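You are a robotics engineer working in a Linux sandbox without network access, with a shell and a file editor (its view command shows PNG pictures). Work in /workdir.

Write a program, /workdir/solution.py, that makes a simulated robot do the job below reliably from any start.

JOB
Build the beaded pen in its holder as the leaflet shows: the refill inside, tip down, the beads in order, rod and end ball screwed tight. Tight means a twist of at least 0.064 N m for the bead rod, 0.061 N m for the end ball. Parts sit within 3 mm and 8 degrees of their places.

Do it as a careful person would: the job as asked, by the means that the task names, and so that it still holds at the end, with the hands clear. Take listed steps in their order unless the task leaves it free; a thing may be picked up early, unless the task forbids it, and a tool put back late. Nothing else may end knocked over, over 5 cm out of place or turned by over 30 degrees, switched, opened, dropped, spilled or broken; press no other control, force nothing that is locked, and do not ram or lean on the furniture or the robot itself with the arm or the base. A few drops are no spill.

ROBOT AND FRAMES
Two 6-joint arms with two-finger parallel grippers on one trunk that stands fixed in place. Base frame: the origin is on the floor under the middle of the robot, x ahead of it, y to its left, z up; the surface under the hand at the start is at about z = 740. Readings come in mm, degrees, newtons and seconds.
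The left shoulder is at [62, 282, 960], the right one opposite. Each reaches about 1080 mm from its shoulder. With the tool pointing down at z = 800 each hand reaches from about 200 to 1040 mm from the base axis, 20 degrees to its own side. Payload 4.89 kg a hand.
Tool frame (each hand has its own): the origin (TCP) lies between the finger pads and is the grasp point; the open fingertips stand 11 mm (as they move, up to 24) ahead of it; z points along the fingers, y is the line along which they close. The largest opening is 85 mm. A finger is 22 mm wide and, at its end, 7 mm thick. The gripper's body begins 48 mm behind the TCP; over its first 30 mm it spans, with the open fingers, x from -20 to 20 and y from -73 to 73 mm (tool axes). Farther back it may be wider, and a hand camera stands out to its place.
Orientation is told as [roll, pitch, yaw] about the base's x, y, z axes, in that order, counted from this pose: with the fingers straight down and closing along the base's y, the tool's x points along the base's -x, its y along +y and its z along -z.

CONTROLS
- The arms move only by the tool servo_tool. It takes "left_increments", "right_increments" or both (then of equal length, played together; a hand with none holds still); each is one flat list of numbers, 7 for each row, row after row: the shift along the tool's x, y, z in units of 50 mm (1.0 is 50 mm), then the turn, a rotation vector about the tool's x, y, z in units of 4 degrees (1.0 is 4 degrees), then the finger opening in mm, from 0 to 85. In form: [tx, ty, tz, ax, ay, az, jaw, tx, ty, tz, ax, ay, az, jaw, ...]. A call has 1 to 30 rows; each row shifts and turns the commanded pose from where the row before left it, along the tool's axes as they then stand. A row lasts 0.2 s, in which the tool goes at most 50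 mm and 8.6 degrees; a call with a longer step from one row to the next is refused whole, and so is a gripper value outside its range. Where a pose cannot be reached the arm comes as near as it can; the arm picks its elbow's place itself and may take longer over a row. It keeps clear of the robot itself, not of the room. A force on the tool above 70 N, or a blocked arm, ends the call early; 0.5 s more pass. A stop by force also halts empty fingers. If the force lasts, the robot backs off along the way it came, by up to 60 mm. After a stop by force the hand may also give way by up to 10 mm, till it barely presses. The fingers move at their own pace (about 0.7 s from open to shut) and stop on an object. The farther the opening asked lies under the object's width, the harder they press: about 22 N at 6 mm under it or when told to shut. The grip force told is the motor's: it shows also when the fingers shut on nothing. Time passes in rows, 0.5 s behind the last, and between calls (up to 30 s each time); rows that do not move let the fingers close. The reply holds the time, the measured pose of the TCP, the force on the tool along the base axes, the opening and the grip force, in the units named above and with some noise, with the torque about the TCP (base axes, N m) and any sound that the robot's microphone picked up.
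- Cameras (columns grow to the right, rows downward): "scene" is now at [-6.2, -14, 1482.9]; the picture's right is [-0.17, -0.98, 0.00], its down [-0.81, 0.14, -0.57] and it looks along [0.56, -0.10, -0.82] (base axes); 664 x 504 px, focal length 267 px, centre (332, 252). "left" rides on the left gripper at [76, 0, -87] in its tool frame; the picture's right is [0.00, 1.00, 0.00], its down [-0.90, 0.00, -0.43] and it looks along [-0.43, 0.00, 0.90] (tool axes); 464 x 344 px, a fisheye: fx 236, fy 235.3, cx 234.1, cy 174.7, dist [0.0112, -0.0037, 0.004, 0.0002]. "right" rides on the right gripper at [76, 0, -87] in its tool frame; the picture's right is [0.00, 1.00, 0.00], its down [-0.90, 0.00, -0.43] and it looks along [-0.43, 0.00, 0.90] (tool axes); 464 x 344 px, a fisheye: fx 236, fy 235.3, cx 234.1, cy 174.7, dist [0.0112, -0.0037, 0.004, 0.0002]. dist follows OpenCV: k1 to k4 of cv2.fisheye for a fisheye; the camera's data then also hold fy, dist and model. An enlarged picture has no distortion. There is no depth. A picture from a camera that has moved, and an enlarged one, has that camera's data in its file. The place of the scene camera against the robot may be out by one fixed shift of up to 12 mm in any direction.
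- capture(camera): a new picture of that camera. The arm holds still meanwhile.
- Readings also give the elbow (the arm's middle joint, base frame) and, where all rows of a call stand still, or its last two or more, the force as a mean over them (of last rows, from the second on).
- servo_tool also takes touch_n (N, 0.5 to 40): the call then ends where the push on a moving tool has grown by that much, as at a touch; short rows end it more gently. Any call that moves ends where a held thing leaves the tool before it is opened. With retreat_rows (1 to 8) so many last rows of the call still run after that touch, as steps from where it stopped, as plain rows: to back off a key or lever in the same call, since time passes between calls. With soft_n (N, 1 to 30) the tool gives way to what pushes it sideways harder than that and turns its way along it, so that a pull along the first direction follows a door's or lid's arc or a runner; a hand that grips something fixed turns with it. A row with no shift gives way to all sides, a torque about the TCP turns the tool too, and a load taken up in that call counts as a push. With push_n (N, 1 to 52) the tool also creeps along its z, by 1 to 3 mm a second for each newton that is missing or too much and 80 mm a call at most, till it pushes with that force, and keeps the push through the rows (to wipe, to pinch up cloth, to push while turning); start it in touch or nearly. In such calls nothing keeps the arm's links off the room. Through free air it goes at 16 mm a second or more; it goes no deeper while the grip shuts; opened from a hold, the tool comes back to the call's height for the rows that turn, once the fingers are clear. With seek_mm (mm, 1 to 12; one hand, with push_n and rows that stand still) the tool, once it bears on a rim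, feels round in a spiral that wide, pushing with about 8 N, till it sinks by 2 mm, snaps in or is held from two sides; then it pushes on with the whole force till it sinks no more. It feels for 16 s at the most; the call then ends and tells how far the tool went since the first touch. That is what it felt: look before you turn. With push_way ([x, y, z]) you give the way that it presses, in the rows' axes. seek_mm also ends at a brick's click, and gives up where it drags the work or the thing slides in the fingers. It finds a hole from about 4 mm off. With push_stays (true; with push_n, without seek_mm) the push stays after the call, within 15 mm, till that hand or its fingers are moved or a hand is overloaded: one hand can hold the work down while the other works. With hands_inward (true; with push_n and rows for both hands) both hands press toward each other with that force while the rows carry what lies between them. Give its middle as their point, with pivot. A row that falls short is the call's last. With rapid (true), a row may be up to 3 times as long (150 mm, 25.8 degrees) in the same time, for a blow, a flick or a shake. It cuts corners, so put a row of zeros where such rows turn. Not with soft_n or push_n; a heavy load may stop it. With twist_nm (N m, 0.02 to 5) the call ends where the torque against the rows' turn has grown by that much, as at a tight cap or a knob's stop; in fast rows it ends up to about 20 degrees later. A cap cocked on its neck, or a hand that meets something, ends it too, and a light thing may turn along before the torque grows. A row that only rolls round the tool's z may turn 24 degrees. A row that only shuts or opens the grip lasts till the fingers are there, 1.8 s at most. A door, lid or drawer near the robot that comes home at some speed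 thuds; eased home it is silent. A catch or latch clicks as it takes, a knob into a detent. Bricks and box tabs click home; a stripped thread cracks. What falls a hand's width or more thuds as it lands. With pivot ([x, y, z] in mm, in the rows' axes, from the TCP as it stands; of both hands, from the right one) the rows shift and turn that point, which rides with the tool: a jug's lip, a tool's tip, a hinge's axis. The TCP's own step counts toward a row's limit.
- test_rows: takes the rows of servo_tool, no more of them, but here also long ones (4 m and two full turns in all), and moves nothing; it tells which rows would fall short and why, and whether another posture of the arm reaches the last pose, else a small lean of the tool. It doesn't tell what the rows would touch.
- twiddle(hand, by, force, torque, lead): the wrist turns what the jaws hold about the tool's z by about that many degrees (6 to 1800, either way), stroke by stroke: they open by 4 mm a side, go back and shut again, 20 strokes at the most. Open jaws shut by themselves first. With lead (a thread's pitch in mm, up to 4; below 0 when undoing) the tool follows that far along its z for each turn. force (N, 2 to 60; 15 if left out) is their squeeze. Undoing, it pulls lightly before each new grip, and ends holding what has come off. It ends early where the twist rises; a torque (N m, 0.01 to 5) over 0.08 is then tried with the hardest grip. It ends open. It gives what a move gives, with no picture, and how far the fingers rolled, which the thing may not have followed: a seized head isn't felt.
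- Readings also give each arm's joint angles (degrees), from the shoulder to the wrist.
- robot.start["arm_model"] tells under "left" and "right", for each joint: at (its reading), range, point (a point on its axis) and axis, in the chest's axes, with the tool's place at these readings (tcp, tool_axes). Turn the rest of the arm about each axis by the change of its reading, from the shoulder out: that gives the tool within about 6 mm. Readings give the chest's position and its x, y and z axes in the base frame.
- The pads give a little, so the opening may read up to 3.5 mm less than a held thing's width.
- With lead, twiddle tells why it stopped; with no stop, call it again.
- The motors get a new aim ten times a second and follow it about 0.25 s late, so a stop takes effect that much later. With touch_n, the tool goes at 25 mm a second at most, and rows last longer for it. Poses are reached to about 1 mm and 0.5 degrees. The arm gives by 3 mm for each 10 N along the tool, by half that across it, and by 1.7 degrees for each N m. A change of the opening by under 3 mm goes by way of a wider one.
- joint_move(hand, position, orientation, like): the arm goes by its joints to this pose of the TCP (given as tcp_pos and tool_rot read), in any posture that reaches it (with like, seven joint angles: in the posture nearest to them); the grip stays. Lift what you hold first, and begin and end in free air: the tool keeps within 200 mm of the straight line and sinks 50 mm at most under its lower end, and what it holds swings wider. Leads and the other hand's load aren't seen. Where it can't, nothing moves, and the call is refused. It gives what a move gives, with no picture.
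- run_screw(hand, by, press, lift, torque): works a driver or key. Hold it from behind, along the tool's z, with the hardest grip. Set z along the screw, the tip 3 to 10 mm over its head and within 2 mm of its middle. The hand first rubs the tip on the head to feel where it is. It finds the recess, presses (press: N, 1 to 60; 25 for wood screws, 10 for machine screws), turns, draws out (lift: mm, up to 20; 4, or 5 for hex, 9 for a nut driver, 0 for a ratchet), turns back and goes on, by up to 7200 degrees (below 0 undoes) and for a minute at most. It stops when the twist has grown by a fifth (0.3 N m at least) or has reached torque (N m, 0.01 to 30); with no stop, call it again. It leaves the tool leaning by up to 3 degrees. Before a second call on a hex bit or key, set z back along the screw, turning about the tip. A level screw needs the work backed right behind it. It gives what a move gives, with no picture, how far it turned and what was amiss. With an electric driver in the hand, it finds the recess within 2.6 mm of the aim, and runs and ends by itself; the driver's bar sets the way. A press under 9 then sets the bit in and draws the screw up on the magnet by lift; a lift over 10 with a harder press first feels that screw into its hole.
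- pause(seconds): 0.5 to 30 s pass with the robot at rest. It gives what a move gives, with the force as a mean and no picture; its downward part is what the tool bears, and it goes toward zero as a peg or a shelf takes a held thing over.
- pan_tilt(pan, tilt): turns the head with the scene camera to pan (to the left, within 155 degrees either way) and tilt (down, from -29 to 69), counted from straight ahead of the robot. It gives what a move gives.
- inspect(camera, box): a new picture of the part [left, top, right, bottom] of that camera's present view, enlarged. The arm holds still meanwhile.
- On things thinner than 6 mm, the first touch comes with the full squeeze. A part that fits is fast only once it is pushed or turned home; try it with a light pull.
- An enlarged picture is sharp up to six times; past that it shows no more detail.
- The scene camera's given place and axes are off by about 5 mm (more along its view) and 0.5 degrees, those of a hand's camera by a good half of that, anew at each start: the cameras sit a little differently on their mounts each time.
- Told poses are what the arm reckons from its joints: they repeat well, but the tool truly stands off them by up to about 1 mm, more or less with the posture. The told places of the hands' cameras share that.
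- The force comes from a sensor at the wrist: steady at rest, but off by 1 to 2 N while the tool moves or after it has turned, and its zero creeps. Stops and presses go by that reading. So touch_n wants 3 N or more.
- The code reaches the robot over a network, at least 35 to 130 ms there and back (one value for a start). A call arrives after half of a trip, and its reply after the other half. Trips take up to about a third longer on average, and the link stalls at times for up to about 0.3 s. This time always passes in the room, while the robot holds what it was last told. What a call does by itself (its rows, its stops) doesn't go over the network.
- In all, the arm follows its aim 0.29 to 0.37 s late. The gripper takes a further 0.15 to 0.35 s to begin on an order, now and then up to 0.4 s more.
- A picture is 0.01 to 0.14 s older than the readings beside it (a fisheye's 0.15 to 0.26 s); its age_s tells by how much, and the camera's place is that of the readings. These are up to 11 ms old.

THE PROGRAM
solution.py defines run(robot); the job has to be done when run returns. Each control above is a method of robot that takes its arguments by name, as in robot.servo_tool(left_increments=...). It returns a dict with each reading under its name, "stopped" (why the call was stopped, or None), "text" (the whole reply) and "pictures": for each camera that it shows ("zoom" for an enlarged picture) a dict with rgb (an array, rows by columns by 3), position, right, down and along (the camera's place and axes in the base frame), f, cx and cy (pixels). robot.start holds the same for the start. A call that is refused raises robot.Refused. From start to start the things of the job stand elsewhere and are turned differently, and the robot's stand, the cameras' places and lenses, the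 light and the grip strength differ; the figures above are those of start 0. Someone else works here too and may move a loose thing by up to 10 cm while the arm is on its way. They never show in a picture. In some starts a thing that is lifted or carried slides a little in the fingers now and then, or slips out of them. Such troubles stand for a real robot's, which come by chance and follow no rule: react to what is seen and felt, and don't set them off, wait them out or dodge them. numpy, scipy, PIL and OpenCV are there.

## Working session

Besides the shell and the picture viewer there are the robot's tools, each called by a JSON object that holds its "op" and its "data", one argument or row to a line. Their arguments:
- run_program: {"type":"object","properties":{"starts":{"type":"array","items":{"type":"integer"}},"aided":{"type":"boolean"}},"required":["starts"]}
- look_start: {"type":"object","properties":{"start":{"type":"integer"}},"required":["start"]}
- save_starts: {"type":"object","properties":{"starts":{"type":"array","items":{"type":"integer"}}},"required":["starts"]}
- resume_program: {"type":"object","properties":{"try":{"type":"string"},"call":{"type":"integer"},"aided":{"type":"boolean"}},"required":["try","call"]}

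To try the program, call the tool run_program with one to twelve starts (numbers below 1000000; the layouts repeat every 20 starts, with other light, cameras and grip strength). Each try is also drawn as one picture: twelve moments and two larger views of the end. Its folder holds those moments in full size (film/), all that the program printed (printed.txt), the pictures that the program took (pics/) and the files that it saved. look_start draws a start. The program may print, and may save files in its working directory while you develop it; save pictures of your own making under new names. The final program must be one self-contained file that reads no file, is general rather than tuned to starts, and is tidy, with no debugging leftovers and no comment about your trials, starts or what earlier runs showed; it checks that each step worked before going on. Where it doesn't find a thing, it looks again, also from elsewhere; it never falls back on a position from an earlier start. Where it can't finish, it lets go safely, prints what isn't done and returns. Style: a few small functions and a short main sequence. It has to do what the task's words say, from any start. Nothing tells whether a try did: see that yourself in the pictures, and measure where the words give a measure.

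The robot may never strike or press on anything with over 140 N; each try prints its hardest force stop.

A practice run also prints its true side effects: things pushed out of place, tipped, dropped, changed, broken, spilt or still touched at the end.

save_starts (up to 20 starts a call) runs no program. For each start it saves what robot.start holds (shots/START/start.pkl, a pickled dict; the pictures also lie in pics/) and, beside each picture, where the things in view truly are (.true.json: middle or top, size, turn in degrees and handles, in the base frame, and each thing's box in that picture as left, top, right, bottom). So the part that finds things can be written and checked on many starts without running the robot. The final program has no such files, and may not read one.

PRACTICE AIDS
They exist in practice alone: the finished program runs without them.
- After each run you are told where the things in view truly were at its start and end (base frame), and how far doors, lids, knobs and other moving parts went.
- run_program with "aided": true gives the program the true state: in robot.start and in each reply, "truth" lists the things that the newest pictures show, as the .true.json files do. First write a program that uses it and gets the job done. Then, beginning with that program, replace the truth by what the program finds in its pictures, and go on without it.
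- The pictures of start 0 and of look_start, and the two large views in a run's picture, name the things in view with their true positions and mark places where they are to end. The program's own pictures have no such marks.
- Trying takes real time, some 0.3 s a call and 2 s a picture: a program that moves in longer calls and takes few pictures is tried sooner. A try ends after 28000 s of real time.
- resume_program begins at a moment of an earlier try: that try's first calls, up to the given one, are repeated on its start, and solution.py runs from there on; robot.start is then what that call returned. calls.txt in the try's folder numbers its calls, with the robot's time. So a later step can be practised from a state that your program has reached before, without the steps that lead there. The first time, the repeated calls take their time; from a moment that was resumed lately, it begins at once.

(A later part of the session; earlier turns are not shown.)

{"op": "resume_program", "data": {
  "try": "030_start40",
  "call": 310,
  "aided": true
}}

```text
start 40: the program ran to its end; ended at 803 s after 24 calls; force stops 0; side effects: none; picture: runs/037_start40/film.png
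truly, at the start (base frame, mm): pen barrel middle [405.0, 130.0, 785.0], turned -55.0 degrees; ink refill middle [432.0, 93.0, 785.0], turned -55.0 degrees; pink bead middle [567.0, -33.0, 747.0], turned 28.0 degrees; gold spacer middle [557.0, -190.0, 757.0], turned -26.0 degrees; dotted bead middle [579.0, 131.0, 748.0], turned 146.0 degrees; gold spacer middle [664.0, -185.0, 757.0], turned -26.0 degrees; yellow bead middle [742.0, -17.0, 747.0], turned -17.0 degrees; bead rod middle [458.0, 54.0, 790.0], turned -55.0 degrees; end ball middle [600.0, -210.0, 760.0], turned -26.0 degrees; beaded pen leaflet middle [794.0, 142.0, 873.0], turned -48.0 degrees; purple bead middle [642.0, -230.0, 761.0], turned -26.0 degrees; pen parts rack middle [431.0, 93.0, 758.0], turned -55.0 degrees; green bead middle [579.0, -145.0, 761.0], turned -26.0 degrees; bead board middle [621.0, -165.0, 749.0], turned -26.0 degrees; green tape middle [823.0, -372.0, 749.0], turned -155.0 degrees
truly, at the end (base frame, mm): pen barrel middle [600.0, 6.0, 787.0], turned -50.0 degrees; dotted bead middle [600.0, 6.0, 874.0], turned 130.0 degrees; yellow bead middle [600.0, 6.0, 895.0], turned -50.0 degrees; bead rod middle [600.0, 6.0, 864.0], turned -24.0 degrees; end ball middle [600.0, 6.0, 908.0], turned -104.0 degrees; beaded pen leaflet middle [794.0, 142.0, 873.0], turned -48.0 degrees; bead board middle [621.0, -165.0, 749.0], turned -26.0 degrees; pen parts rack middle [431.0, 93.0, 758.0], turned -55.0 degrees; purple bead middle [642.0, -230.0, 761.0], turned -26.0 degrees
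1800 0.1 20 | the twist at the wrist rose to the torque asked for | 222.0 4 None t 614.7 (-15, 26)
90 0.2 20 | the twist at the wrist rose to the torque asked for | 68.0 2 None t 632.6 (-49, 26)
20 0.12 20 | None | 20.0 2 None t 646.5 (-51, 26)
20 0.14 20 | the twist at the wrist rose to the torque asked for | 5.0 2 None t 659.8 (-52, 26)
90 0.2 20 | None | 90.0 3 None t 679.2 (-60, 26)
90 0.2 20 | None | 90.0 2 None t 701.8 (-63, 26)
90 0.2 20 | None | 90.0 3 None t 721.8 (-70, 26)
90 0.5 60 | None | 90.0 2 None t 745.6 (-73, 26)
90 0.5 60 | None | 90.0 2 None t 761.0 (-75, 26)
90 0.5 60 | None | 90.0 2 None t 785.9 (-78, 26)
90 0.5 60 | None | 90.0 2 None t 801.9 (-80, 26)
```

```bash
cd /workdir && cat dev/src/a_geom.py dev/src/b_shapes.py && cat dev/debug.py
```

```text
"""Build the beaded pen in its holder with the right hand.

The head camera finds the parts by colour. The hand camera, calibrated on the holder, then fits
each part's outline on the table, in the fingers and on the pen. Units: mm, degrees, newtons.
"""
from collections import defaultdict
from contextlib import suppress
from dataclasses import dataclass, replace
from heapq import heapify, heappop, heappush
from itertools import combinations, islice, product, takewhile

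import cv2
import numpy as np
from numpy.linalg import inv, norm
from scipy.ndimage import maximum_filter1d
from scipy.optimize import least_squares
from scipy.spatial.transform import Rotation

TABLE = 740.0
UP = np.array([0.0, 0.0, 1.0])
FINGERTIP = 24.4                      # how far the nearly shut fingertips stand ahead of the TCP
LENS = np.array([76.4, 0.0, -86.4])   # the hand camera's place in the tool frame
RIGHT_SHOULDER = np.array([60.0, -420.0, 960.0])
PITCHES = (0, -12, -24, -33, 12, 24, 36, 48, 60)      # of the tool when it grips
FOUND = 0.52                          # the share of a short part's outline that must show
SLIDE = 25.0                          # the room left under a long part, in case it slides in the fingers
ATTEMPTS = 12                         # for each part
RNG = np.random.default_rng(0)


class Trouble(Exception):
    """A step did not work out."""


# ---------------------------------------------------------------- poses (4 x 4 matrices)

def pose(place=(0, 0, 0), turn=(0, 0, 0)):
    """A pose from a place and a rotation vector in degrees."""
    out = np.eye(4)
    out[:3, :3] = Rotation.from_rotvec(np.array(turn, float), degrees=True).as_matrix()
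    out[:3, 3] = place
    return out


def turn_of(frame):
    return Rotation.from_matrix(frame[:3, :3]).as_rotvec(degrees=True)


def apply(frame, points):
    return np.asarray(points, float) @ frame[:3, :3].T + frame[:3, 3]


def unit(v):
    return v / (norm(v, axis=-1, keepdims=True) + 1e-12)


def heading(v):
    return np.degrees(np.arctan2(v[1], v[0]))


def angle(a, b):
    return np.degrees(np.arccos(np.clip(unit(a) @ unit(b), -1, 1)))


def swing(a, b):
    """The shortest rotation that takes direction a to direction b."""
    axis = np.cross(a, b)
    return pose(turn=(unit(axis) if norm(axis) > 1e-9 else np.array([1.0, 0, 0])) * angle(a, b))


def aim(yaw, pitch=0.0):
    """The tool's orientation: fingers down, then pitched so that the camera rises."""
    return pose(turn=(0, 0, yaw)) @ pose(turn=(0, 180, 0)) @ pose(turn=(0, pitch, 0))


def pin(frame, own, place):
    """The frame shifted so that its own point lies at the place."""
    return pose(np.asarray(place, float) - apply(frame, own)) @ frame


def flipped(frame, height):
    """The frame turned end for end about the point at that height on its axis."""
    return frame @ pose(UP * 2 * height, (180, 0, 0))


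def alike(a, b):
    """Whether two poses are within some 15 mm or 10 degrees of each other."""
    return norm((a - b) * (60, 60, 60, 1)) < 15


def at_height(ray, z):
    start, way = ray
    return start + way * (z - start[2]) / way[2]


def raised(frame, height):
    return pose(UP * height) @ frame


# ---------------------------------------------------------------- the parts' shapes

@dataclass(eq=False)
class Shape:
    """A round or six-sided thing, with z along its axis from its foot."""
    body: list               # (z, radius) of the solid, for what it hides
    rings: list = ()         # (z, radius) of circular edges
    tubes: list = ()         # (z, radius) of both ends of a cylinder or cone
    balls: list = ()         # (z, radius)
    lines: list = ()         # (start, end) of straight edges
    middle: float = 0.0      # the height about which a fit turns it

    def edges(self, eye):
        """The outline as seen from the eye: points, tangents and whether they turn with it."""
        around = np.linspace(0, 2 * np.pi, 49)[:, None]
        across = unit(np.cross(UP, eye + [1e-6, 0, 0]))
        curves = [(r * np.c_[np.cos(around), np.sin(around), 0 * around] + z * UP, 1) for z, r in self.rings]
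        curves += [(np.linspace(a, b, 3 + int(norm(np.subtract(a, b)) / 1.5)), 1) for a, b in self.lines]
        for (z0, r0, z1, r1), side in product(self.tubes, (-1, 1)):
            lean = np.clip((r0 + (r1 - r0) * (eye[2] - z0) / (z1 - z0)) / np.hypot(*eye[:2]), -1, 1)
            out = side * np.sqrt(1 - lean ** 2) * across + lean * np.cross(across, UP)
            curves.append((np.linspace(r0 * out + z0 * UP, r1 * out + z1 * UP, 4 + int((z1 - z0) / 1.5)), 1))
        for z, r in self.balls:
            seen = (eye - z * UP) / r
            k, fine = 1 / (seen @ seen), np.linspace(0, 2 * np.pi, 97)[:, None]
            rim = np.cos(fine) * across + np.sin(fine) * np.cross(unit(seen), across)
            curves.append(((seen * k + np.sqrt(1 - k) * rim) * r + z * UP, 0))
        return (np.vstack([(c[1:] + c[:-1]) / 2 for c, _ in curves]),
                np.vstack([unit(np.diff(c, axis=0)) for c, _ in curves]),
                np.concatenate([np.full(len(c) - 1, rigid, bool) for c, rigid in curves]))

    def radius(self, heights):
        return np.interp(heights, *np.array(self.body, float).T, 0, 0)

    def hides(self, points):
        return np.hypot(points[..., 0], points[..., 1]) < self.radius(points[..., 2]) - 0.25


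def hexagon(z, flat):
    corners = [apply(pose(UP * z, UP * a), (flat * 1.1547, 0, 0)) for a in range(30, 391, 60)]
    return list(zip(corners, corners[1:]))


def sphere(z, r, low, high):
    return [(h, np.sqrt(max(r * r - (h - z) ** 2, 0))) for h in np.linspace(low, high, 25)]


def upon(shape, height, others):
    """A shape at a height on the pen's axis, partly hidden by the other (shape, height) pairs."""
    zs = np.arange(-60, 130, 0.25)
    radii = [s.radius(zs + height - up) for s, up in others + [(shape, height)]]
    return replace(shape, body=list(zip(zs, np.max(radii, 0))))


POST = Shape([(8, 17), (53.7, 17)], rings=[(53.7, 16.75)], lines=hexagon(53.7, 6.9), middle=53.7)
PLATE = Shape([(0, 17), (54, 17)], middle=8, lines=[
    ((-42, 28, 8), (42, 28, 8)), ((-42, -28, 8), (42, -28, 8)),
    ((51, -20, 8), (51, 20, 8)), ((-51, -20, 8), (-51, 20, 8))])
BARREL = Shape([(0, 2.5), (17, 6.5), (71.4, 6.5), (71.5, 5), (78.4, 5)],
               rings=[(78.5, 3.5), (78.5, 4.3), (71.5, 5)], tubes=[(0, 2.5, 16, 6.3)], middle=60,
               lines=hexagon(71.3, 6.45) + hexagon(17, 6.45)
               + [(a, a + 54 * UP) for a, _ in hexagon(17, 6.42)])
REFILL = Shape([(0, 0.8), (7.9, 1.6), (8, 2.8), (77.4, 2.8)], rings=[(8, 2.8), (67.8, 2.8), (77.5, 2.75)],
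               tubes=[(8, 2.8, 77, 2.8), (0.5, 1, 5, 1)], middle=66)
ROD = Shape([(0, 6.7), (24.5, 6.9), (25.4, 5.8), (25.5, 1.5), (86.8, 1.5), (87.7, 0.6)],
            rings=[(0, 6.7), (25.5, 5.8), (24.5, 6.9), (25.5, 1.5), (87.8, 0.66), (86.8, 1.5)],
            tubes=[(0, 6.7, 21, 6.7), (26, 1.5, 86.8, 1.5)], middle=60)
ROUND = Shape(sphere(7.35, 8.1, 0, 14.5), rings=[(0, 2.7), (14.6, 2.7)], balls=[(7.35, 8.16)], middle=7.35)
DOTTED = Shape([(0, 8), (2.3, 9.55), (13.9, 9.55), (16.1, 8)],
               rings=[(16.2, 8), (16.2, 2.65), (0, 8), (0, 2.65), (2.3, 9.55), (13.9, 9.55)],
               tubes=[(2.3, 9.55, 13.9, 9.55)], middle=8.1)
SPACER = Shape([(0, 5.5), (1.2, 6.6), (4.8, 6.6), (5.9, 5.5)],
               rings=[(6, 5.53), (6, 2.7), (0, 5.53), (0, 2.7), (1.2, 6.6), (4.8, 6.6)], middle=3)
BALL = Shape(sphere(5.4, 6.5, 0.1, 11.9), rings=[(0, 2.7)], balls=[(5.4, 6.5)], middle=5.4)


# ==== DEV ONLY
import time as _time, pickle as _pickle, os as _os, sys as _sys
from PIL import Image as _I, ImageDraw as _D
np.set_printoptions(precision=2, suppress=True, linewidth=200)
_S = dict(n=0, part='', calls=0, bench=None, trouble=0)
_print, _logf = print, open('log.txt', 'w')
def print(*a, **k):
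    _print(*a, **k, file=_logf, flush=True)
    if str(a[0]).startswith(('END', 'Not done')): _print(*a)
def _ov(view, shape, frame, floor, text, guess):
    im = _I.fromarray((255 * (view.rgb / 255) ** .75).astype(np.uint8)); D = _D.Draw(im)
    for fr, c in ((guess, (0, 90, 255)), (frame, (0, 255, 0))):
        for u, v in view.pixels(outline(view, shape, fr, floor)[0]): D.rectangle([u, v, u + (c[1] > 200), v + (c[1] > 200)], fill=c)
    D.text((3, 3), text, fill=(255, 0, 255)); return im
_locate = locate
def locate(views, shape, guess, reach, axes=np.eye(4), floor=-np.inf):
    f, m = _locate(views, shape, guess, reach, axes, floor)
    fr = _sys._getframe(1); who = fr.f_code.co_name
    while who.startswith(('<', 'best_fit')): fr = fr.f_back; who = fr.f_code.co_name
    _S['n'] += 1; mid = UP * shape.middle
    d = (apply(f, mid) - apply(guess, mid)) @ axes[:3, :3]; t = turn_of(f @ inv(guess)) @ axes[:3, :3]
    if m > .45 or not who.startswith('fit_'): print(f"    fit{_S['n']} {who} m={m:.2f} at", apply(f, mid), 'tilt %.1f' % angle(f[:3, 2], UP), 'd', d, t.round(1))
    if who != 'calibrate' and (m > .45 and (who != 'fit_bead' or max(reach) < 15) or not who.startswith('fit_')):
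        for i, v in enumerate(views): _ov(v, shape, f, floor, f"{_S['n']} {_S['part']} {who} {m:.2f}", guess).save(f"fit{_S['n']:03d}{'ab'[i%2]}_{who}.jpg", quality=88)
    return f, m
_bore = bore
def bore(*a, **k):
    r = _bore(*a, **k); print('    bore', r[0][:3, 2], round(r[1], 2)); return r
_read = Hand.read
def _r(self, reply):
    s = _read(self, reply)
    ex = [l for l in reply['text'].split('\n') if l.startswith(('heard', 'fingers', 'strokes'))]
    if s or ex: print('    !', _S['calls'], 'TOUCH' if s and 'changed by as much' in s else s, ex, self.tool[:3, 3], 'F', reply[self.side + '_force'], 'w', self.width)
    return s
Hand.read = _r
_reach = Hand.reach
def _rc(self, *g, **k):
    try: return _reach(self, *g, **k)
    except Trouble as t:
        print('    REACH', t, 'goal', g[-1][:3, 3] if g else None, 'yaw %.0f' % yaw_of(g[-1]) if g else None, 'tool', self.tool[:3, 3], 'yaw %.0f' % yaw_of(self.tool), _S['last'].get('right_joint angles')); raise
Hand.reach = _rc
_shows = Bench.shows
def _sh(self, views, point, part):
    r = _shows(self, views, point, part); o = []
    for view in views:
        spread = RNG.uniform(-1, 1, (1, 200, 2)) @ view.camera[:3, :2].T * min(part.radius * 0.65, 5)
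        o.append((np.median(tints(view.sample(view.rgb, point + spread)[0]), 0) - self.map.wood)[:2])
    print('    tint', part.name, r, '%.2f' % unlike(np.array(o), [part.colour]).min(), *o); return r
Bench.shows = _sh
_Sinit = Survey.__init__
_COL = np.array([(230,200,150),(190,160,110),(90,110,140),(0,0,0),(255,255,255),(200,200,200),(100,40,10),(255,120,0),(180,160,0),(255,255,0),(0,255,0),(0,200,200),(0,0,255),(255,0,150),(150,0,255),(130,130,130)], np.uint8)
def _si(self, views, around):
    _Sinit(self, views, around); _S['n'] += 1
    _I.fromarray(_COL[self.labels].transpose(1, 0, 2)[::-1, ::-1]).save(f"fit{_S['n']:03d}_survey.png"); print('    survey', _S['n'], 'wood', self.wood)
Survey.__init__ = _si
def _trace(name, after=None):
    f = globals()[name]
    def g(bench, *a, **k):
        _S['bench'] = bench
        if a and isinstance(a[0], Part): _S['part'] = a[0].name
        print(f"[{_S['calls']}] {name} {_S['part']}")
        if name in ('add', 'insert', 'screw', 'check', 'pick'):
            st = {k: v for k, v in vars(bench).items() if k not in ('robot', 'hand', 'map', 'built', 'missed', 'laid', 'grips')}
            if hasattr(bench.map, 'labels'): bench.map.labels = bench.map.labels.astype(np.uint8)
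            if name == 'add': _pickle.dump((st, len(bench.built), bench.hand.fix, bench.hand.mount, None, {k: v for k, v in vars(bench.map).items() if k not in ('tint', 'edges')}), __import__('gzip').open(f"state{_S['calls']:03d}.pkl.gz", 'wb'))
        try: r = f(bench, *a, **k)
        except Trouble as t: print(f"  TROUBLE in {name} {_S['part']} [{_S['calls']}]: {t}"); _S['trouble'] += 1; 'no room' in str(t) and _pickle.dump((bench.things, bench.pen, len(bench.built), a[1], bench.table, bench.facing), open(f"noroom{_S['calls']:03d}.pkl", 'wb')); raise
        if after: after(bench, r)
        return r
    globals()[name] = g
def _held(b, _):
    h = b.held
    p = [s for s in STEPS if s.name == _S['part']][0]
    print('    tool', b.hand.tool[:3, 3], 'yaw %.0f' % yaw_of(b.hand.tool), 'tilt %.0f' % angle(-b.hand.tool[:3, 2], UP), 'w', b.hand.width, 'held', apply(h, UP * p.hold), h[:3, 2], 'foot', apply(inv(b.pen) @ b.hand.tool @ h, (0, 0, 0)))
_trace('calibrate', lambda b, r: print('    holder', b.holder[:3, 3], heading(b.holder[:3, 0]).round(1), 'fix', b.hand.fix[:3, 3], turn_of(b.hand.fix), 'facing', b.facing))
_trace('survey'); _trace('find'); _trace('add'); _trace('pick', _held); _trace('insert', _held); _trace('tighten', lambda b, r: print('    tight', r)); _trace('put_down'); _trace('catch_thread'); _trace('rock', lambda b, r: print('    rocked', b.hand.tool[:3, 3], _S['last']['right_force'], b.hand.width))
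_trace('on_pen', lambda b, r: print('    RISE', _S['part'], round(r, 2), 'lean %.1f' % angle(b.pen[:3, 2], UP), ''))
class _Robot:
    def __init__(s, r): s._r = r; s.start = r.start; s.Refused = r.Refused
    def __getattr__(s, n):
        f = getattr(s._r, n)
        def g(**k):
            _S['calls'] += 1; r = f(**k)
            if n == 'test_rows':
                if 'short' in r['text']: print('    cannot', r['text'][29:130])
                return r
            _S['last'] = r; _S['t'] = r.get('time_s', _S.get('t')); return r
        return g
_run = run
def run(robot):
    t0 = _time.time(); _run(_Robot(robot)); print('END built', len(_S['bench'].built), 'troubles', _S['trouble'], 'calls', _S['calls'], 'time', _S['t'], 'real %.0f' % (_time.time() - t0), 'cpu %.0f' % _time.process_time())
```

```bash
cd /workdir && cat dev/src/c_view.py dev/src/d_colour.py
```

```text
# ---------------------------------------------------------------- pictures and outline fits

def camera_of(picture):
    camera = pose(picture["position"])
    camera[:3, :3] = np.column_stack([picture[k] for k in ("right", "down", "along")])
    return camera


def thin_edges(rgb):
    """A picture's edges, one pixel wide, as (cos, sin) of twice their direction."""
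    gy, gx = np.gradient(cv2.GaussianBlur(rgb, (0, 0), 1.5), axis=(0, 1))
    field = np.dstack([(gx * gx - gy * gy).sum(2), 2 * (gx * gy).sum(2)])
    power = norm(field, axis=2)
    half = np.arctan2(field[..., 1], field[..., 0]) / 2
    grid = np.dstack(np.mgrid[:power.shape[0], :power.shape[1]][::-1]).astype(np.float32)
    step = np.dstack([np.cos(half), np.sin(half)])
    crest = np.all([power >= cv2.remap(power, grid + s * step, None, cv2.INTER_LINEAR) for s in (-1, 1)], 0)
    return field * (crest / (power + 1 + 8 * np.median(power[power > 0])))[..., None]


class View:
    """An enlarged picture with its camera; tool and jaw say where the fingers were."""

    def __init__(self, picture, fix=np.eye(4), tool=None, jaw=85.0):
        self.told = camera_of(picture)
        self.camera, self.tool, self.jaw = self.told @ fix, tool, jaw
        self.rgb = np.asarray(picture["rgb"], np.float32)
        self.f, self.centre = picture["f"], np.array([picture["cx"], picture["cy"]]) - 0.5
        self.edges, self.fields = thin_edges(self.rgb), {}

    @property
    def eye(self):
        return self.camera[:3, 3]

    def pixels(self, points):
        seen = (points - self.eye) @ self.camera[:3, :3]
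        return self.centre + self.f * seen[..., :2] / np.maximum(seen[..., 2:], 1)

    def sample(self, image, points):
        """The image's values where a 2-D array of points shows; 0 outside the picture."""
        return cv2.remap(image, self.pixels(points).astype(np.float32), None, cv2.INTER_LINEAR)

    def shows(self, points):
        """Which of the points lie in the picture and not behind a finger."""
        uv = self.pixels(points)
        shown = ((uv > 3) & (uv < np.array(self.rgb.shape[1::-1]) - 4)).all(-1)
        if self.tool is not None:
            way = apply(inv(self.tool), sight_lines(points, self.eye, np.arange(0.5, 150, 3)))
            finger = (abs(way[..., 0]) < 12) & (way[..., 2] < FINGERTIP + 0.5)
            shown &= ~(finger & (abs(way[..., 1]) > self.jaw / 2 - 0.2)).any(-1)
        return shown

    def edge_field(self, blur):
        """The picture's edges, blurred so that a full edge still counts as 1."""
        if blur not in self.fields:
            self.fields[blur] = cv2.GaussianBlur(self.edges, (0, 0), blur) * np.float32(2.5 * blur)
        return self.fields[blur]

    def edge_along(self, curves, blur):
        """How well each point of a 2-D array of curves' points lies on an edge that runs its way."""
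        du, dv = unit(np.gradient(self.pixels(curves), axis=1)).transpose(2, 0, 1)
        return (self.sample(self.edge_field(blur), curves) * np.dstack([dv * dv - du * du, -2 * du * dv])).sum(2)


def sight_lines(points, eye, steps):
    return points[:, None] + unit(eye - points)[:, None] * steps[:, None]


def outline(view, shape, frame, floor=-np.inf):
    """The visible outline of a shape: points, their doubled normals in the picture, rigidity."""
    eye = apply(inv(frame), view.eye)
    own, tangents, rigid = shape.edges(eye)
    points = apply(frame, own)
    keep = ~shape.hides(sight_lines(own, eye, np.geomspace(0.3, 90, 45))).any(1)
    keep &= view.shows(points) & (points[:, 2] > floor)
    du, dv = unit(view.pixels(points + 0.1 * tangents @ frame[:3, :3].T) - view.pixels(points)).T
    return points[keep], np.c_[dv * dv - du * du, -2 * du * dv][keep], rigid[keep]


def climb(score, reach, count, rounds):
    """The best six numbers within the reach, by a random search that breeds its best."""
    tries = np.vstack([np.zeros(6), RNG.uniform(-1, 1, (count, 6)) * reach])
    for n in range(rounds):
        best = tries[np.argsort(-score(tries))[:40]]
        a, b, c = best[RNG.integers(40, size=(3, 300))]
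        young = a + 0.6 * (b - c) + RNG.normal(size=a.shape) * reach * 0.15 * 0.7 ** n
        tries = np.vstack([best, young.clip(-reach, reach)])
    return tries[0]


def locate(views, shape, guess, reach, axes=np.eye(4), floor=-np.inf):
    """Fit a shape's outline to the views; returns its pose and the share of the outline found.

    reach bounds the shifts (mm) and turns (degrees) from the guess, along the given axes.
    """
    reach, axes = np.array(reach, float), axes[:3, :3]
    frame, total, match = guess, np.zeros(6), 0.0
    for blur, span, count in ((4.0, reach, 4000), (2.0, np.minimum(reach, [1.5] * 3 + [5] * 3), 600),
                              (1.2, np.minimum(reach, [0.4] * 3 + [2] * 3), 300)):
        pivot = apply(frame, UP * shape.middle)
        seen = [(view, *outline(view, shape, frame, floor)) for view in views]
        seen = [s for s in seen if len(s[1])]
        size = sum(len(s[1]) for s in seen)
        if size < 15:
            return guess, 0.0

        def found(steps):
            turns = Rotation.from_rotvec(steps[:, 3:] @ axes.T, degrees=True).as_matrix()
            rows = []
            for view, points, normals, rigid in seen:
                moved = np.where(rigid[:, None], (points - pivot) @ turns.transpose(0, 2, 1) + pivot, points)
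                field = view.sample(view.edge_field(blur), moved + (steps[:, :3] @ axes.T)[:, None])
                rows.append((field * normals).sum(2).clip(-0.2, 1.0))
            return np.hstack(rows)

        def score(steps):
            return found(steps).mean(1) - 0.02 * (((total + steps) / (reach + 1e-9)) ** 2).sum(1)

        step = climb(score, span, count, 12)
        total += step
        match = (found(step[None]) > 0.3).mean()
        frame = pose(pivot + axes @ step[:3], axes @ step[3:]) @ pose(-pivot) @ frame
    return frame, match


def best_fit(views, shape, guesses, reach, **options):
    return max((locate(views, shape, guess, reach, **options) for guess in guesses), key=lambda fit: fit[1])


def spun(frame):
    """Starting poses for the fit of a six-sided thing whose turn is not known."""
    return [frame @ pose(turn=UP * turn) for turn in (0, 20, 40)]


def bore(views, frame, shape):
    """The pose of a round part, turned to where its hole shows best, and how well it shows."""
    centre = apply(frame, UP * shape.middle)
    ways = unit(RNG.normal(size=(20000, 3)))
    first = unit(np.cross(ways, [0.1, 0.2, 1]))[:, None]
    around = np.linspace(0, 2 * np.pi, 24, endpoint=False)[:, None]
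    spokes = np.cos(around) * first + np.sin(around) * np.cross(ways[:, None], first)
    score = np.zeros(len(ways))
    for view, (z, r) in product(views, shape.rings):
        inner, rim, outer = (centre + ways[:, None] * (z - shape.middle) + k * r * spokes for k in (0.45, 1, 1.3))
        edge, light = view.edge_along(rim, 2.0), np.log(view.rgb.mean(2) + 8)
        dark = np.percentile(view.sample(light, outer), 30, axis=1) - np.median(view.sample(light, inner), axis=1)
        facing = np.sign(z - shape.middle) * ways @ unit(view.eye - centre)
        score += (edge.clip(-0.2, 0.7).mean(1) + dark.clip(-0.3, 0.4) - 0.2) * np.interp(facing, [0.3, 0.55], [0, 1])
    return pin(swing(UP, ways[score.argmax()]), UP * shape.middle, centre), score.max()

# ---------------------------------------------------------------- finding things by colour

PALETTE = {          # log red/green, log blue/green and log green, each against the table's wood
    "wood": (0, 0, 0), "shade": (0, 0, -0.5), "slate": (-0.21, 0.42, -0.6), "dark": (-0.15, 0.35, -2),
    "white": (-0.12, 0.31, 0.15), "grey": (-0.12, 0.28, -0.2), "brown": (0.19, 0.08, -1.2),
    "brass": (0.2, -0.6, -0.6), "gold": (0.07, -0.3, -0.5), "yellow": (0.02, -0.72, 0),
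    "green": (-0.6, -0.2, -0.4), "teal": (-0.5, 0.25, -0.85), "blue": (-0.22, 0.78, -1),
    "pink": (0.27, 0.46, -0.25), "purple": (0.21, 0.98, -0.85), "steel": (-0.12, 0.27, -0.65)}


def tints(rgb):
    r, g, b = np.moveaxis(np.log(rgb + 4), -1, 0)
    return np.stack([r - g, b - g, g], -1)


def unlike(tint, colours):
    """How far a tint is from the nearest of the colours, pale or deep, whatever its brightness."""
    grey = np.array(PALETTE["grey"][:2])
    return np.min([norm(tint[..., :2] - grey - depth * (PALETTE[colour][:2] - grey), axis=-1)
                   for colour, depth in product(colours, (1, 1.25, 1.5, 2))], 0)


class Survey:
    """The table around a place as seen from one eye, as a map at 1 mm a pixel."""

    def __init__(self, views, around):
        self.eye, self.corner = views[0].eye, np.r_[around[:2] - 550, TABLE + 8]
        grid = self.corner + np.dstack([*np.mgrid[:1100, :1100][::-1], np.zeros((1100, 1100))])
        rgb = np.zeros(grid.shape, np.float32)
        for view in views:
            inside = view.sample(np.ones(view.rgb.shape[:2], np.float32), grid) > 0.999
            rgb[inside] = view.sample(view.rgb, grid)[inside]
        tint = tints(cv2.GaussianBlur(rgb, (0, 0), 0.8))
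        warm = (tint[..., 0] > 0.03) & (tint[..., 1] < -0.2)
        if warm.sum() < 1000:
            raise Trouble("the table is not in view")
        self.wood = np.median(tint[warm & (tint[..., 2] >= np.median(tint[warm, 2]))], 0)
        tint -= self.wood
        wood = np.float32(warm & (abs(tint[..., 0]) < 0.13))[..., None]      # its cast varies in the shade
        tint[..., :2] -= cv2.blur(tint[..., :2] * wood, (61, 61)) / (cv2.blur(wood, (61, 61))[..., None] + 0.05)
        self.tint, self.edges = tint, thin_edges(rgb)
        self.labels = np.argmin([self.distance(tint, colour) for colour in PALETTE], 0)

    @staticmethod
    def distance(tint, colour):
        return np.sqrt((tint - np.float32(PALETTE[colour])) ** 2 @ np.float32([1.5, 1, 0.1]))

    def mask(self, colours):
        return np.uint8(np.isin(self.labels, [list(PALETTE).index(c) for c in colours]))

    def patches(self, colours, area):
        """Patches of about that area that are not drawn on paper: (misfit, their table points)."""
        mask = cv2.morphologyEx(self.mask(colours), cv2.MORPH_CLOSE, np.ones((3, 3)))
        mask = cv2.morphologyEx(mask, cv2.MORPH_OPEN, np.ones((4, 4) if area > 500 else (2, 2)))
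        _, numbers, boxes, _ = cv2.connectedComponentsWithStats(mask)
        paper, table, found = self.mask(["white"]), self.mask(["wood", "shade", "slate", "grey"]), []
        for n, (x, y, w, h, size) in enumerate(boxes):
            window = np.s_[max(y - 12, 0):y + h + 12, max(x - 12, 0):x + w + 12]
            if n and area / (6 if area > 500 else 12) < size < area * 5:
                own = numbers[window] == n
                if paper[window][~own].mean() < 0.4:
                    points = np.argwhere(own)[:, ::-1] + [window[1].start, window[0].start] + self.corner[:2]
                    found.append((abs(np.log(size / area)) + 1 - table[window][~own].mean(), points))
        return sorted(found, key=lambda patch: patch[0])

    def discs(self, colours, radius):
        """Round things of about that radius and one of the colours: (misfit, their table point)."""
        y, x = np.mgrid[-13:14, -13:14]
        far = np.hypot(x, y) + 1e-6
        rim, face = np.exp(-(far - 0.9 * radius) ** 2), abs(far - 4) < 1.2
        roundness = sum(cv2.filter2D(self.edges[..., n], -1, rim * way / far ** 2)
                        for n, way in enumerate((x * x - y * y, 2 * x * y))) * 1.8 / rim.sum()
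        tint = cv2.filter2D(self.tint, -1, face / face.sum())
        misfit = 1 - roundness + np.min([self.distance(tint, colour) for colour in colours], 0)
        peaks = np.argwhere((misfit == cv2.erode(misfit, np.ones((21, 21)))) & (misfit < 1.1))
        return [(2 * misfit[y, x], self.corner[None, :2] + (x, y)) for y, x in peaks]

    def ray(self, points):
        """The line of sight through the middle of a patch."""
        return self.eye, np.r_[points.mean(0), self.corner[2]] - self.eye

    def erase(self, point):
        """Forget what showed at a point."""
        x, y = (at_height((self.eye, point - self.eye), self.corner[2]) - self.corner)[:2].astype(int).clip(13)
        self.edges[y - 13:y + 13, x - 13:x + 13] = 0

    def leaflet(self, holder):
        """The middle of the leaflet's foot, with x along it and y away from the holder."""
        paper = cv2.morphologyEx(self.mask(["white", "grey"]), cv2.MORPH_OPEN, np.ones((7, 7)))
        rim = paper & cv2.dilate(self.mask(["wood", "shade"]), np.ones((7, 7)))
        points = np.argwhere(rim)[:, ::-1] + self.corner[:2] - holder[:2]
        points = np.c_[points, 0 * points[:, 0]][norm(points, axis=1) < 380]
        frames = [pose(turn=UP * a) for a in np.arange(-180, 10, 1.0)]
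        counts = np.array([np.histogram(points @ f[:3, 1], np.arange(60, 260, 4))[0] for f in frames])
        turn, step = np.unravel_index(counts.argmax(), counts.shape)
        along, away = (points @ frames[turn][:3, :2]).T
        along = np.sort(along[abs(away - 62 - 4 * step) < 4])
        foot = max(np.split(along, np.flatnonzero(np.diff(along) > 60) + 1), key=len)
        if len(foot) < 150 or abs(np.ptp(foot) - 420) > 40:
            raise Trouble("the leaflet is not in view")
        return pose(holder) @ frames[turn] @ pose(((foot[0] + foot[-1]) / 2, 60 + 4 * step, 0))
```

```bash
cd /workdir && cat dev/src/f_bench.py; cat dev/drop.py; cat dev/log.sh
```

```text
# ---------------------------------------------------------------- the parts

@dataclass(eq=False)
class Part:
    """Heights are along the part's own axis, but those of its foot are over the table."""
    name: str
    shape: Shape
    colour: str
    mark: float              # the height at which that colour shows
    kept: float              # its foot's height where it is laid out
    hold: float              # the height at which it is gripped
    width: float             # and its width there
    seat: float              # its foot's height in the finished pen
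    enter: float             # how far it must overlap what takes it before it may be let go
    screwed: bool = False

    @property
    def length(self):
        return self.shape.body[-1][0]

    @property
    def radius(self):
        return max(r for _, r in self.shape.body)

    @property
    def long(self):
        return self.shape in SLOTS

    def slices(self, frame):
        """Points along its axis, each with the radius there."""
        heights = np.linspace(0, self.length, 3 + int(self.length / 4))
        return zip(apply(frame, heights[:, None] * UP), self.shape.radius(heights))


STEPS = [
    Part("barrel", BARREL, "teal", 51, 6, 60, 13, 8, 26),
    Part("refill", REFILL, "blue", 74, 6, 66, 5.6, 21, 45),
    Part("bead rod", ROD, "brass", 18, 6, 60, 3, 80.2, 1.5, screwed=True),
    Part("pink bead", ROUND, "pink", 7.35, 0, 7.35, 16.2, 105.4, 12),
    Part("first spacer", SPACER, "gold", 3, 14, 3, 13.1, 120.2, 8),
    Part("dotted bead", DOTTED, "white", 11, 0, 8.1, 19, 126.1, 12),
    Part("second spacer", SPACER, "gold", 3, 14, 3, 13.1, 142.1, 8),
    Part("yellow bead", ROUND, "yellow", 7.35, 0, 7.35, 16.2, 148.1, 10),
    Part("end ball", BALL, "steel", 5.4, 14, 5.4, 13, 161.9, 2, screwed=True)]
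SLOTS = {BARREL: -46.0, REFILL: 0.0, ROD: 47.0}          # the long parts' places along the rack,
AREAS = {BARREL: 400, REFILL: 35, ROD: 220}              # the areas of their main colours from above
BANDS = {BARREL: [("brass", 0, 17), ("teal", 17, 71), ("brass", 71, 78)],      # and their colours by height
         REFILL: [("white", 8, 68), ("blue", 68, 77)], ROD: [("brass", 0, 25), ("brass", 25, 87)]}


# ---------------------------------------------------------------- the workplace

class Bench:
    """What is known of the table and the pen, with the hand that works there."""

    def __init__(self, robot):
        self.robot, self.hand = robot, Hand(robot, "right")
        self.things, self.slots, self.built, self.surveys = {}, {}, [], 0
        self.missed, self.grips = defaultdict(list), defaultdict(list)     # by part: where it was not; grips tried
        self.laid = {}                                                     # and where it was put down
        self.holder = self.pen = np.eye(4)
        self.map = self.rack = self.held = None       # held: the gripped part's pose in the tool frame
        self.table, self.facing, self.side = TABLE, 0.0, 0.0

    @property
    def tall(self):
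        """The height of the pen as far as it is built."""
        return max([POST.middle] + [part.seat + part.length for part in self.built])

    def blocks(self, *but):
        """All obstacles but the named ones."""
        pen = [block(pose(apply(self.pen, UP * self.tall)), self.table + self.tall, radius=11)] * bool(self.built)
        return [b for name, blocks in {**self.things, "pen": pen}.items() if name not in but for b in blocks]

    def route(self, goal, points):
        """The lowest way to the goal on which the tool's points keep clear of everything."""
        blocks = self.blocks() + [block(self.holder, self.table + (25 if self.built[2:] else 85), (4000, 4000))]
        way, lifts = self.hand.way([goal], stride=30), []
        for tool in way:
            aside, above = gaps(blocks, with_arm(tool, points))
            lifts.append((15 - above[aside < 15]).max(initial=0))
        lifts = maximum_filter1d(lifts, 3)
        lifts = np.minimum(np.maximum.accumulate(lifts), np.maximum.accumulate(lifts[::-1])[::-1])
        return [raised(tool, lift) for tool, lift in zip(way, lifts)] + [goal]

    def go(self, goals, jaw, above=0.0, load=()):
        """Go to, or to a height above, the first goal that the arm can reach; returns that goal."""
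        hand, failed = self.hand, []
        points = np.vstack([gripper(max(hand.width, jaw)), *load])
        for goal in takewhile(lambda _: len(failed) < 40, goals):
            if not any(alike(goal, other) for other in failed):
                up, *rest = self.route(raised(goal, above), points)
                if hand.can(up, *rest, goal):
                    if up[2, 3] > hand.goal[2, 3] + 0.1:
                        hand.reach(up, rest=0)
                    hand.reach(*rest, jaw=jaw, rest=2)
                    return goal
                failed.append(goal)
        raise Trouble("the hand cannot get there")

    def views(self, *points, radius, near=70):
        """Slanted pictures of some points, each from a side about a right angle from the others."""
        blocks, yaws, point = self.blocks(), [], np.mean(points, 0)
        while True:
            options = []
            for yaw, height, slant in product(self.facing + np.arange(-180, 180, 15), near + np.arange(0, 161, 40), (42, 28)):
                tool = pin(aim(yaw), (76 - (87 + height) * np.tan(np.radians(slant)), 0, height), point)
                sights = sight_lines(np.array(points), apply(tool, LENS), np.arange(16, 200, 6))
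                apart = min((abs((yaw - other + 180) % 360 - 180) for other in yaws), default=90)
                options.append((abs(apart - 90) / 20 + abs(yaw - self.side) / 150 + (height - near) / 80
                                + (slant < 30) + 4 * np.mean([clearance(blocks, s) < 3 for s in sights]), tool))
            yaws.append(yaw_of(self.go(roomiest(options, blocks, gripper(70), 30), jaw=70)))
            yield self.hand.look(point, radius)

    def shows(self, views, point, part):
        """Whether the part's colour shows at the point in one of the views."""
        spread = RNG.uniform(-1, 1, (1, 200, 2)) * min(part.radius * 0.65, 5)
        seen = [np.median(tints(v.sample(v.rgb, point + spread @ v.camera[:3, :2].T)[0]), 0) for v in views]
        return unlike(seen - self.map.wood, [part.colour]).min() < 0.28


def head_survey(robot, around):
    """A survey through the head camera, from four enlarged pictures."""
    tiles = [robot.inspect(camera="scene", box=[x, y, x + 200, y + 150]) for x, y in product((137, 327), (107, 247))]
    return Survey([View(tile["pictures"]["zoom"]) for tile in tiles], around)


def survey(bench):
    """Map the table through the hand camera, each time from another place."""
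    hand, centre = bench.hand, bench.holder[:3, 3]
    turn, aside = [(0, 0), (-35, -130), (35, 130), (25, -70), (-25, 70)][bench.surveys % 5]
    bench.surveys, bench.side = bench.surveys + 1, bench.facing + turn
    frame = pose(centre, UP * bench.facing)
    bench.go([pin(aim(bench.side, 6), LENS, apply(frame, (-70, aside, 470 - back / 2)) - (back, back, 0))
              for back in (0, 50, 100)], jaw=85)
    frame = pose(apply(frame, (-40, aside, 0)), UP * bench.side)
    tiles = ((250, -300), (250, 300), (0, -330), (0, 330), (0, 0))
    bench.map = Survey([hand.look(apply(frame, (*tile, 0)), 200) for tile in tiles], centre)
    note_things(bench)


def note_leaflet(bench, foot):
    """Note the leaflet, which leans back, and keep away from what is behind it or far beside it."""
    bench.things["leaflet"] = [block(foot @ pose((0, 100 + 9 * n, 0)), TABLE + 25 * (n + 1), (460, 200)) for n in range(11)]
    bench.things["beyond"] = [block(foot @ pose((x, y, 0)), TABLE + top, (long, 200))
                              for x, y, top, long in ((0, 320, 1000, 3000), (950, 120, 280, 1000))]


def note_things(bench):
    """Note the leaflet, the bead board, the rack and the loose parts of the last survey."""
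    things, seen, table = bench.things, bench.map, bench.table
    with suppress(Trouble):
        note_leaflet(bench, seen.leaflet(bench.holder[:3, 3]))
    for _, points in seen.patches(["slate", "steel", "grey"], 15000)[::-1]:
        middle, size, turn = cv2.minAreaRect(np.float32(points))
        if min(size) > 110 and max(size) < 150 and norm(middle - bench.holder[:2, 3]) < 400:
            board = pose((*middle, 0), UP * turn)
            things["board"] = [block(board, table + 8, (138, 138))]
            things["pegs"] = [block(board @ pose((x, y, 0)), table + 29, radius=9) for x, y in product((-48, 0, 48), repeat=2)]
    for part in STEPS[len(bench.built):]:
        for ray in sightings(bench, part)[:part.kept < 10]:
            note_part(bench, part, pose(at_height(ray, table + part.kept + part.mark) - UP * part.mark))


def note_part(bench, part, frame):
    """Note where a part is; two parts that stand in the rack also tell where that is."""
    bench.things[part.name] = [block(pose(p), p[2] + 2 + r * norm(frame[:2, 2]), radius=r + 0.5) for p, r in part.slices(frame)]
    if part.long and frame[2, 2] > 0.95 and not bench.grips[part]:
        bench.slots[SLOTS[part.shape]] = np.r_[frame[:2, 3], bench.table]
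    for (a, p), (b, q) in combinations(sorted(bench.slots.items()), 2):
        if abs(norm(q - p) - (b - a)) < 8:
            bench.rack = pose(p, UP * heading(q - p)) @ pose((-a, 0, 0))
            bench.things["rack"] = [block(bench.rack, bench.table + 6, (140, 44)),
                                    block(bench.rack @ pose((-23, 0, 0)), bench.table + 36, (90, 38))]
            break


def sightings(bench, part):
    """Lines of sight to what may be the part, each from where its mark would be; likeliest first."""
    seen, ranked = bench.map, []
    colours = [part.colour] + ["white"] * (part.shape is SPACER)       # its flat face mirrors the lamp
    for misfit, points in seen.patches(colours, AREAS[part.shape]) if part.long else seen.discs(colours, part.radius):
        spot = at_height(seen.ray(points), bench.table + (part.kept + part.mark if part.long else 11))
        sight = sight_lines(spot[None], seen.eye, np.arange(-30, 250, 3))[0]
        on_pen = bench.built and clearance([block(bench.holder, bench.table + bench.tall)], sight[sight[:, 2] > bench.table + 50]) < 10
        on_peg = "pegs" in bench.things and clearance(bench.things["pegs"], spot[None] - UP * 50) < 0
        cost = misfit + (norm(spot - bench.holder[:3, 3]) / 400) ** 2 + on_peg * (-0.7 if part.kept > 10 else 1)
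        if cost < 4 and not on_pen and clearance(bench.things["leaflet"], spot[None]) > 0:
            ranked.append((cost, (spot, seen.eye - spot)))
    if part.long and bench.rack is not None:
        ranked.append((1.0, (apply(bench.rack, (SLOTS[part.shape], 0, part.kept + part.mark)), UP)))
    ranked.sort(key=lambda entry: entry[0] + sum(norm(entry[1][0] - spot) < 15 for spot in bench.missed[part]))
    return [ray for _, ray in ranked]


def set_up(bench):
    """Park the left arm, find the holder and the leaflet, calibrate the hand camera and survey."""
    robot, hand, left = bench.robot, bench.hand, Hand(bench.robot, "left")
    left.move(raised(left.goal, 1150 - left.goal[2, 3]), pin(aim(0), (0, 0, 0), (110, 720, 1200)))
    hand.reach(raised(hand.goal, 1150 - hand.goal[2, 3]))
    for aside in (None, (380, -560, 1200), (650, -500, 1250)):
        if aside:
            hand.move(pin(aim(0), (0, 0, 0), aside))
        seen = head_survey(robot, np.array([600.0, 0, 0]))
        for _, points in seen.patches(["brown"], 6000)[:3]:
            spot = at_height(seen.ray(points), TABLE + 18) - UP * 18
            with suppress(Trouble):
                leaflet = seen.leaflet(spot)
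                note_leaflet(bench, leaflet)
                bench.holder, bench.facing = pose(spot), heading(leaflet[:3, 1])
                calibrate(bench)
                note_leaflet(bench, pose(bench.holder[:3, 3] - spot) @ leaflet)
                return survey(bench)
    raise Trouble("the holder was not found")


def calibrate(bench):
    """Look at the holder's socket from many sides; that tells its place and the camera's mount."""
    hand, top = bench.hand, UP * POST.middle

    def look(point, yaw, pitch, own, radius):
        options = [(abs(more) / 60, pin(aim(bench.facing + yaw + more, pitch), own, point)) for more in range(-120, 121, 20)]
        bench.go(roomiest(options, bench.blocks(), gripper(85), 20), jaw=85)
        return hand.look(point, radius)

    wide = look(apply(bench.holder, top), 0, 0, (-30, 0, 240), 95)
    post, match = locate([wide], POST, bench.holder, (28, 28, 0, 0, 0, 30))
    if match < 0.45:
        raise Trouble("that is not the holder")
    seen = []
    for posture in ((0, 0, (0, 0, 150)), (-50, 0, (0, 0, 80)), (-50, 20, (30, 0, 100)), (0, 0, (40, 60, 80)),
                    (0, -20, (0, 0, 90)), (50, 0, (40, -60, 80)), (50, 0, (0, 0, 80))):
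        view = look(apply(post, top), *posture, 28)
        frame, match = best_fit([view], POST, spun(post), (8, 8, 0, 0, 0, 12))
        frame, match = locate([view], POST, frame, (3, 3, 4, 0, 0, 8))
        if match > 0.6:
            seen.append((view, view.pixels(apply(frame, top))))
    if len(seen) < 6:
        raise Trouble("the socket does not show well")

    def misses(x):
        for view, _ in seen:
            view.camera = view.told @ pose(x[3:6], x[6:])
        return np.r_[np.ravel([view.pixels(x[:3]) - pixel for view, pixel in seen]), x[3:6] / 3, x[6:] / 0.5,
                     x[2] - TABLE - POST.middle]

    x = least_squares(misses, np.r_[apply(post, top), np.zeros(6)], loss="soft_l1").x
    hand.fix = pose(x[3:6], x[6:])
    bench.holder, _ = best_fit([view for view, _ in seen], POST, spun(pose(x[:3] - top)), (0, 0, 0, 0, 0, 15))
    bench.pen, bench.table = bench.holder, bench.holder[2, 3]
    wide.camera = wide.told @ hand.fix
    plate, _ = locate([wide], PLATE, pose(x[:3] - top, UP * (bench.facing + 90)), (1, 1, 0, 0, 0, 35))
    bench.things["table"] = [block(plate, bench.table, (4000, 4000))]
    bench.things["holder"] = [block(plate, bench.table + 8.5, (102, 56)), block(plate, x[2], radius=17)]


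# ==== DEV: deliberate drops
_rs = dict(rng=None, todo=None)
_go = Bench.go
def _dropgo(self, goals, jaw, above=0.0, load=()):
    name = _S['part']
    if _sys._getframe(1).f_code.co_name == 'insert' and name in _rs['todo']:
        _rs['todo'].remove(name); hand = self.hand
        goal = next(g for g in goals if hand.can(*self.route(raised(g, above), np.vstack([gripper(hand.width), *load])), g))
        poses = hand.way(self.route(raised(goal, above), np.vstack([gripper(hand.width), *load])))[1:27]; poses += poses[-1:] * 4
        k = int(_rs['rng'].uniform(0, len(poses) - 3)); rows = hand.rows(poses)
        for i in range(k, len(poses)): rows['right_increments'][7 * i + 6] = hand.width + 6
        print(f'  DROP {name} at row {k} of {len(poses) - 4}', poses[min(k + 1, len(poses) - 1)][:3, 3])
        hand.read(self.robot.servo_tool(**rows)); hand.move(jaw=0, rest=4)
        raise Trouble('dropped on purpose')
    return _go(self, goals, jaw, above, load)
Bench.go = _dropgo
_add = add
def add(bench, part):
    if _rs['long'] and not part.long: raise Trouble('end of the long test')
    try: return _add(bench, part)
    except Trouble as t:
        print('Not done (skipped):', part.name)
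        if part.length > 20 or part.screwed: raise
        i = STEPS.index(part)
        for p in STEPS[i + 1:-1]: p.seat -= part.length
        part.seat -= part.length + 1
        bench.built.append(replace(part, shape=Shape([(0, 1), (1, 1)])))
_run2 = run
def run(robot):
    rng = _rs['rng'] = np.random.default_rng(int(abs(np.sum(robot.start['pictures']['scene']['rgb'].astype(int)))) + SALT)
    long = MODE == 'long' or (MODE == 'mix' and rng.random() < 0.35)
    _rs['todo'] = [p.name for p in (STEPS[:3] if long else STEPS[3:])]
    _rs['long'] = long
    _run2(robot)
#!/bin/bash
# short digest of runs: dev/log.sh 016
for d in /workdir/runs/$1_start*; do echo "== $(basename $d)"; grep -E "TROUBLE|REACH|Not done|END|Trace|Error|False|put_down|survey [a-z]|cannot|RISE.*inf|    ! " $d/log.txt | grep -v "TOUCH" | cut -c1-${2:-170}; done
```

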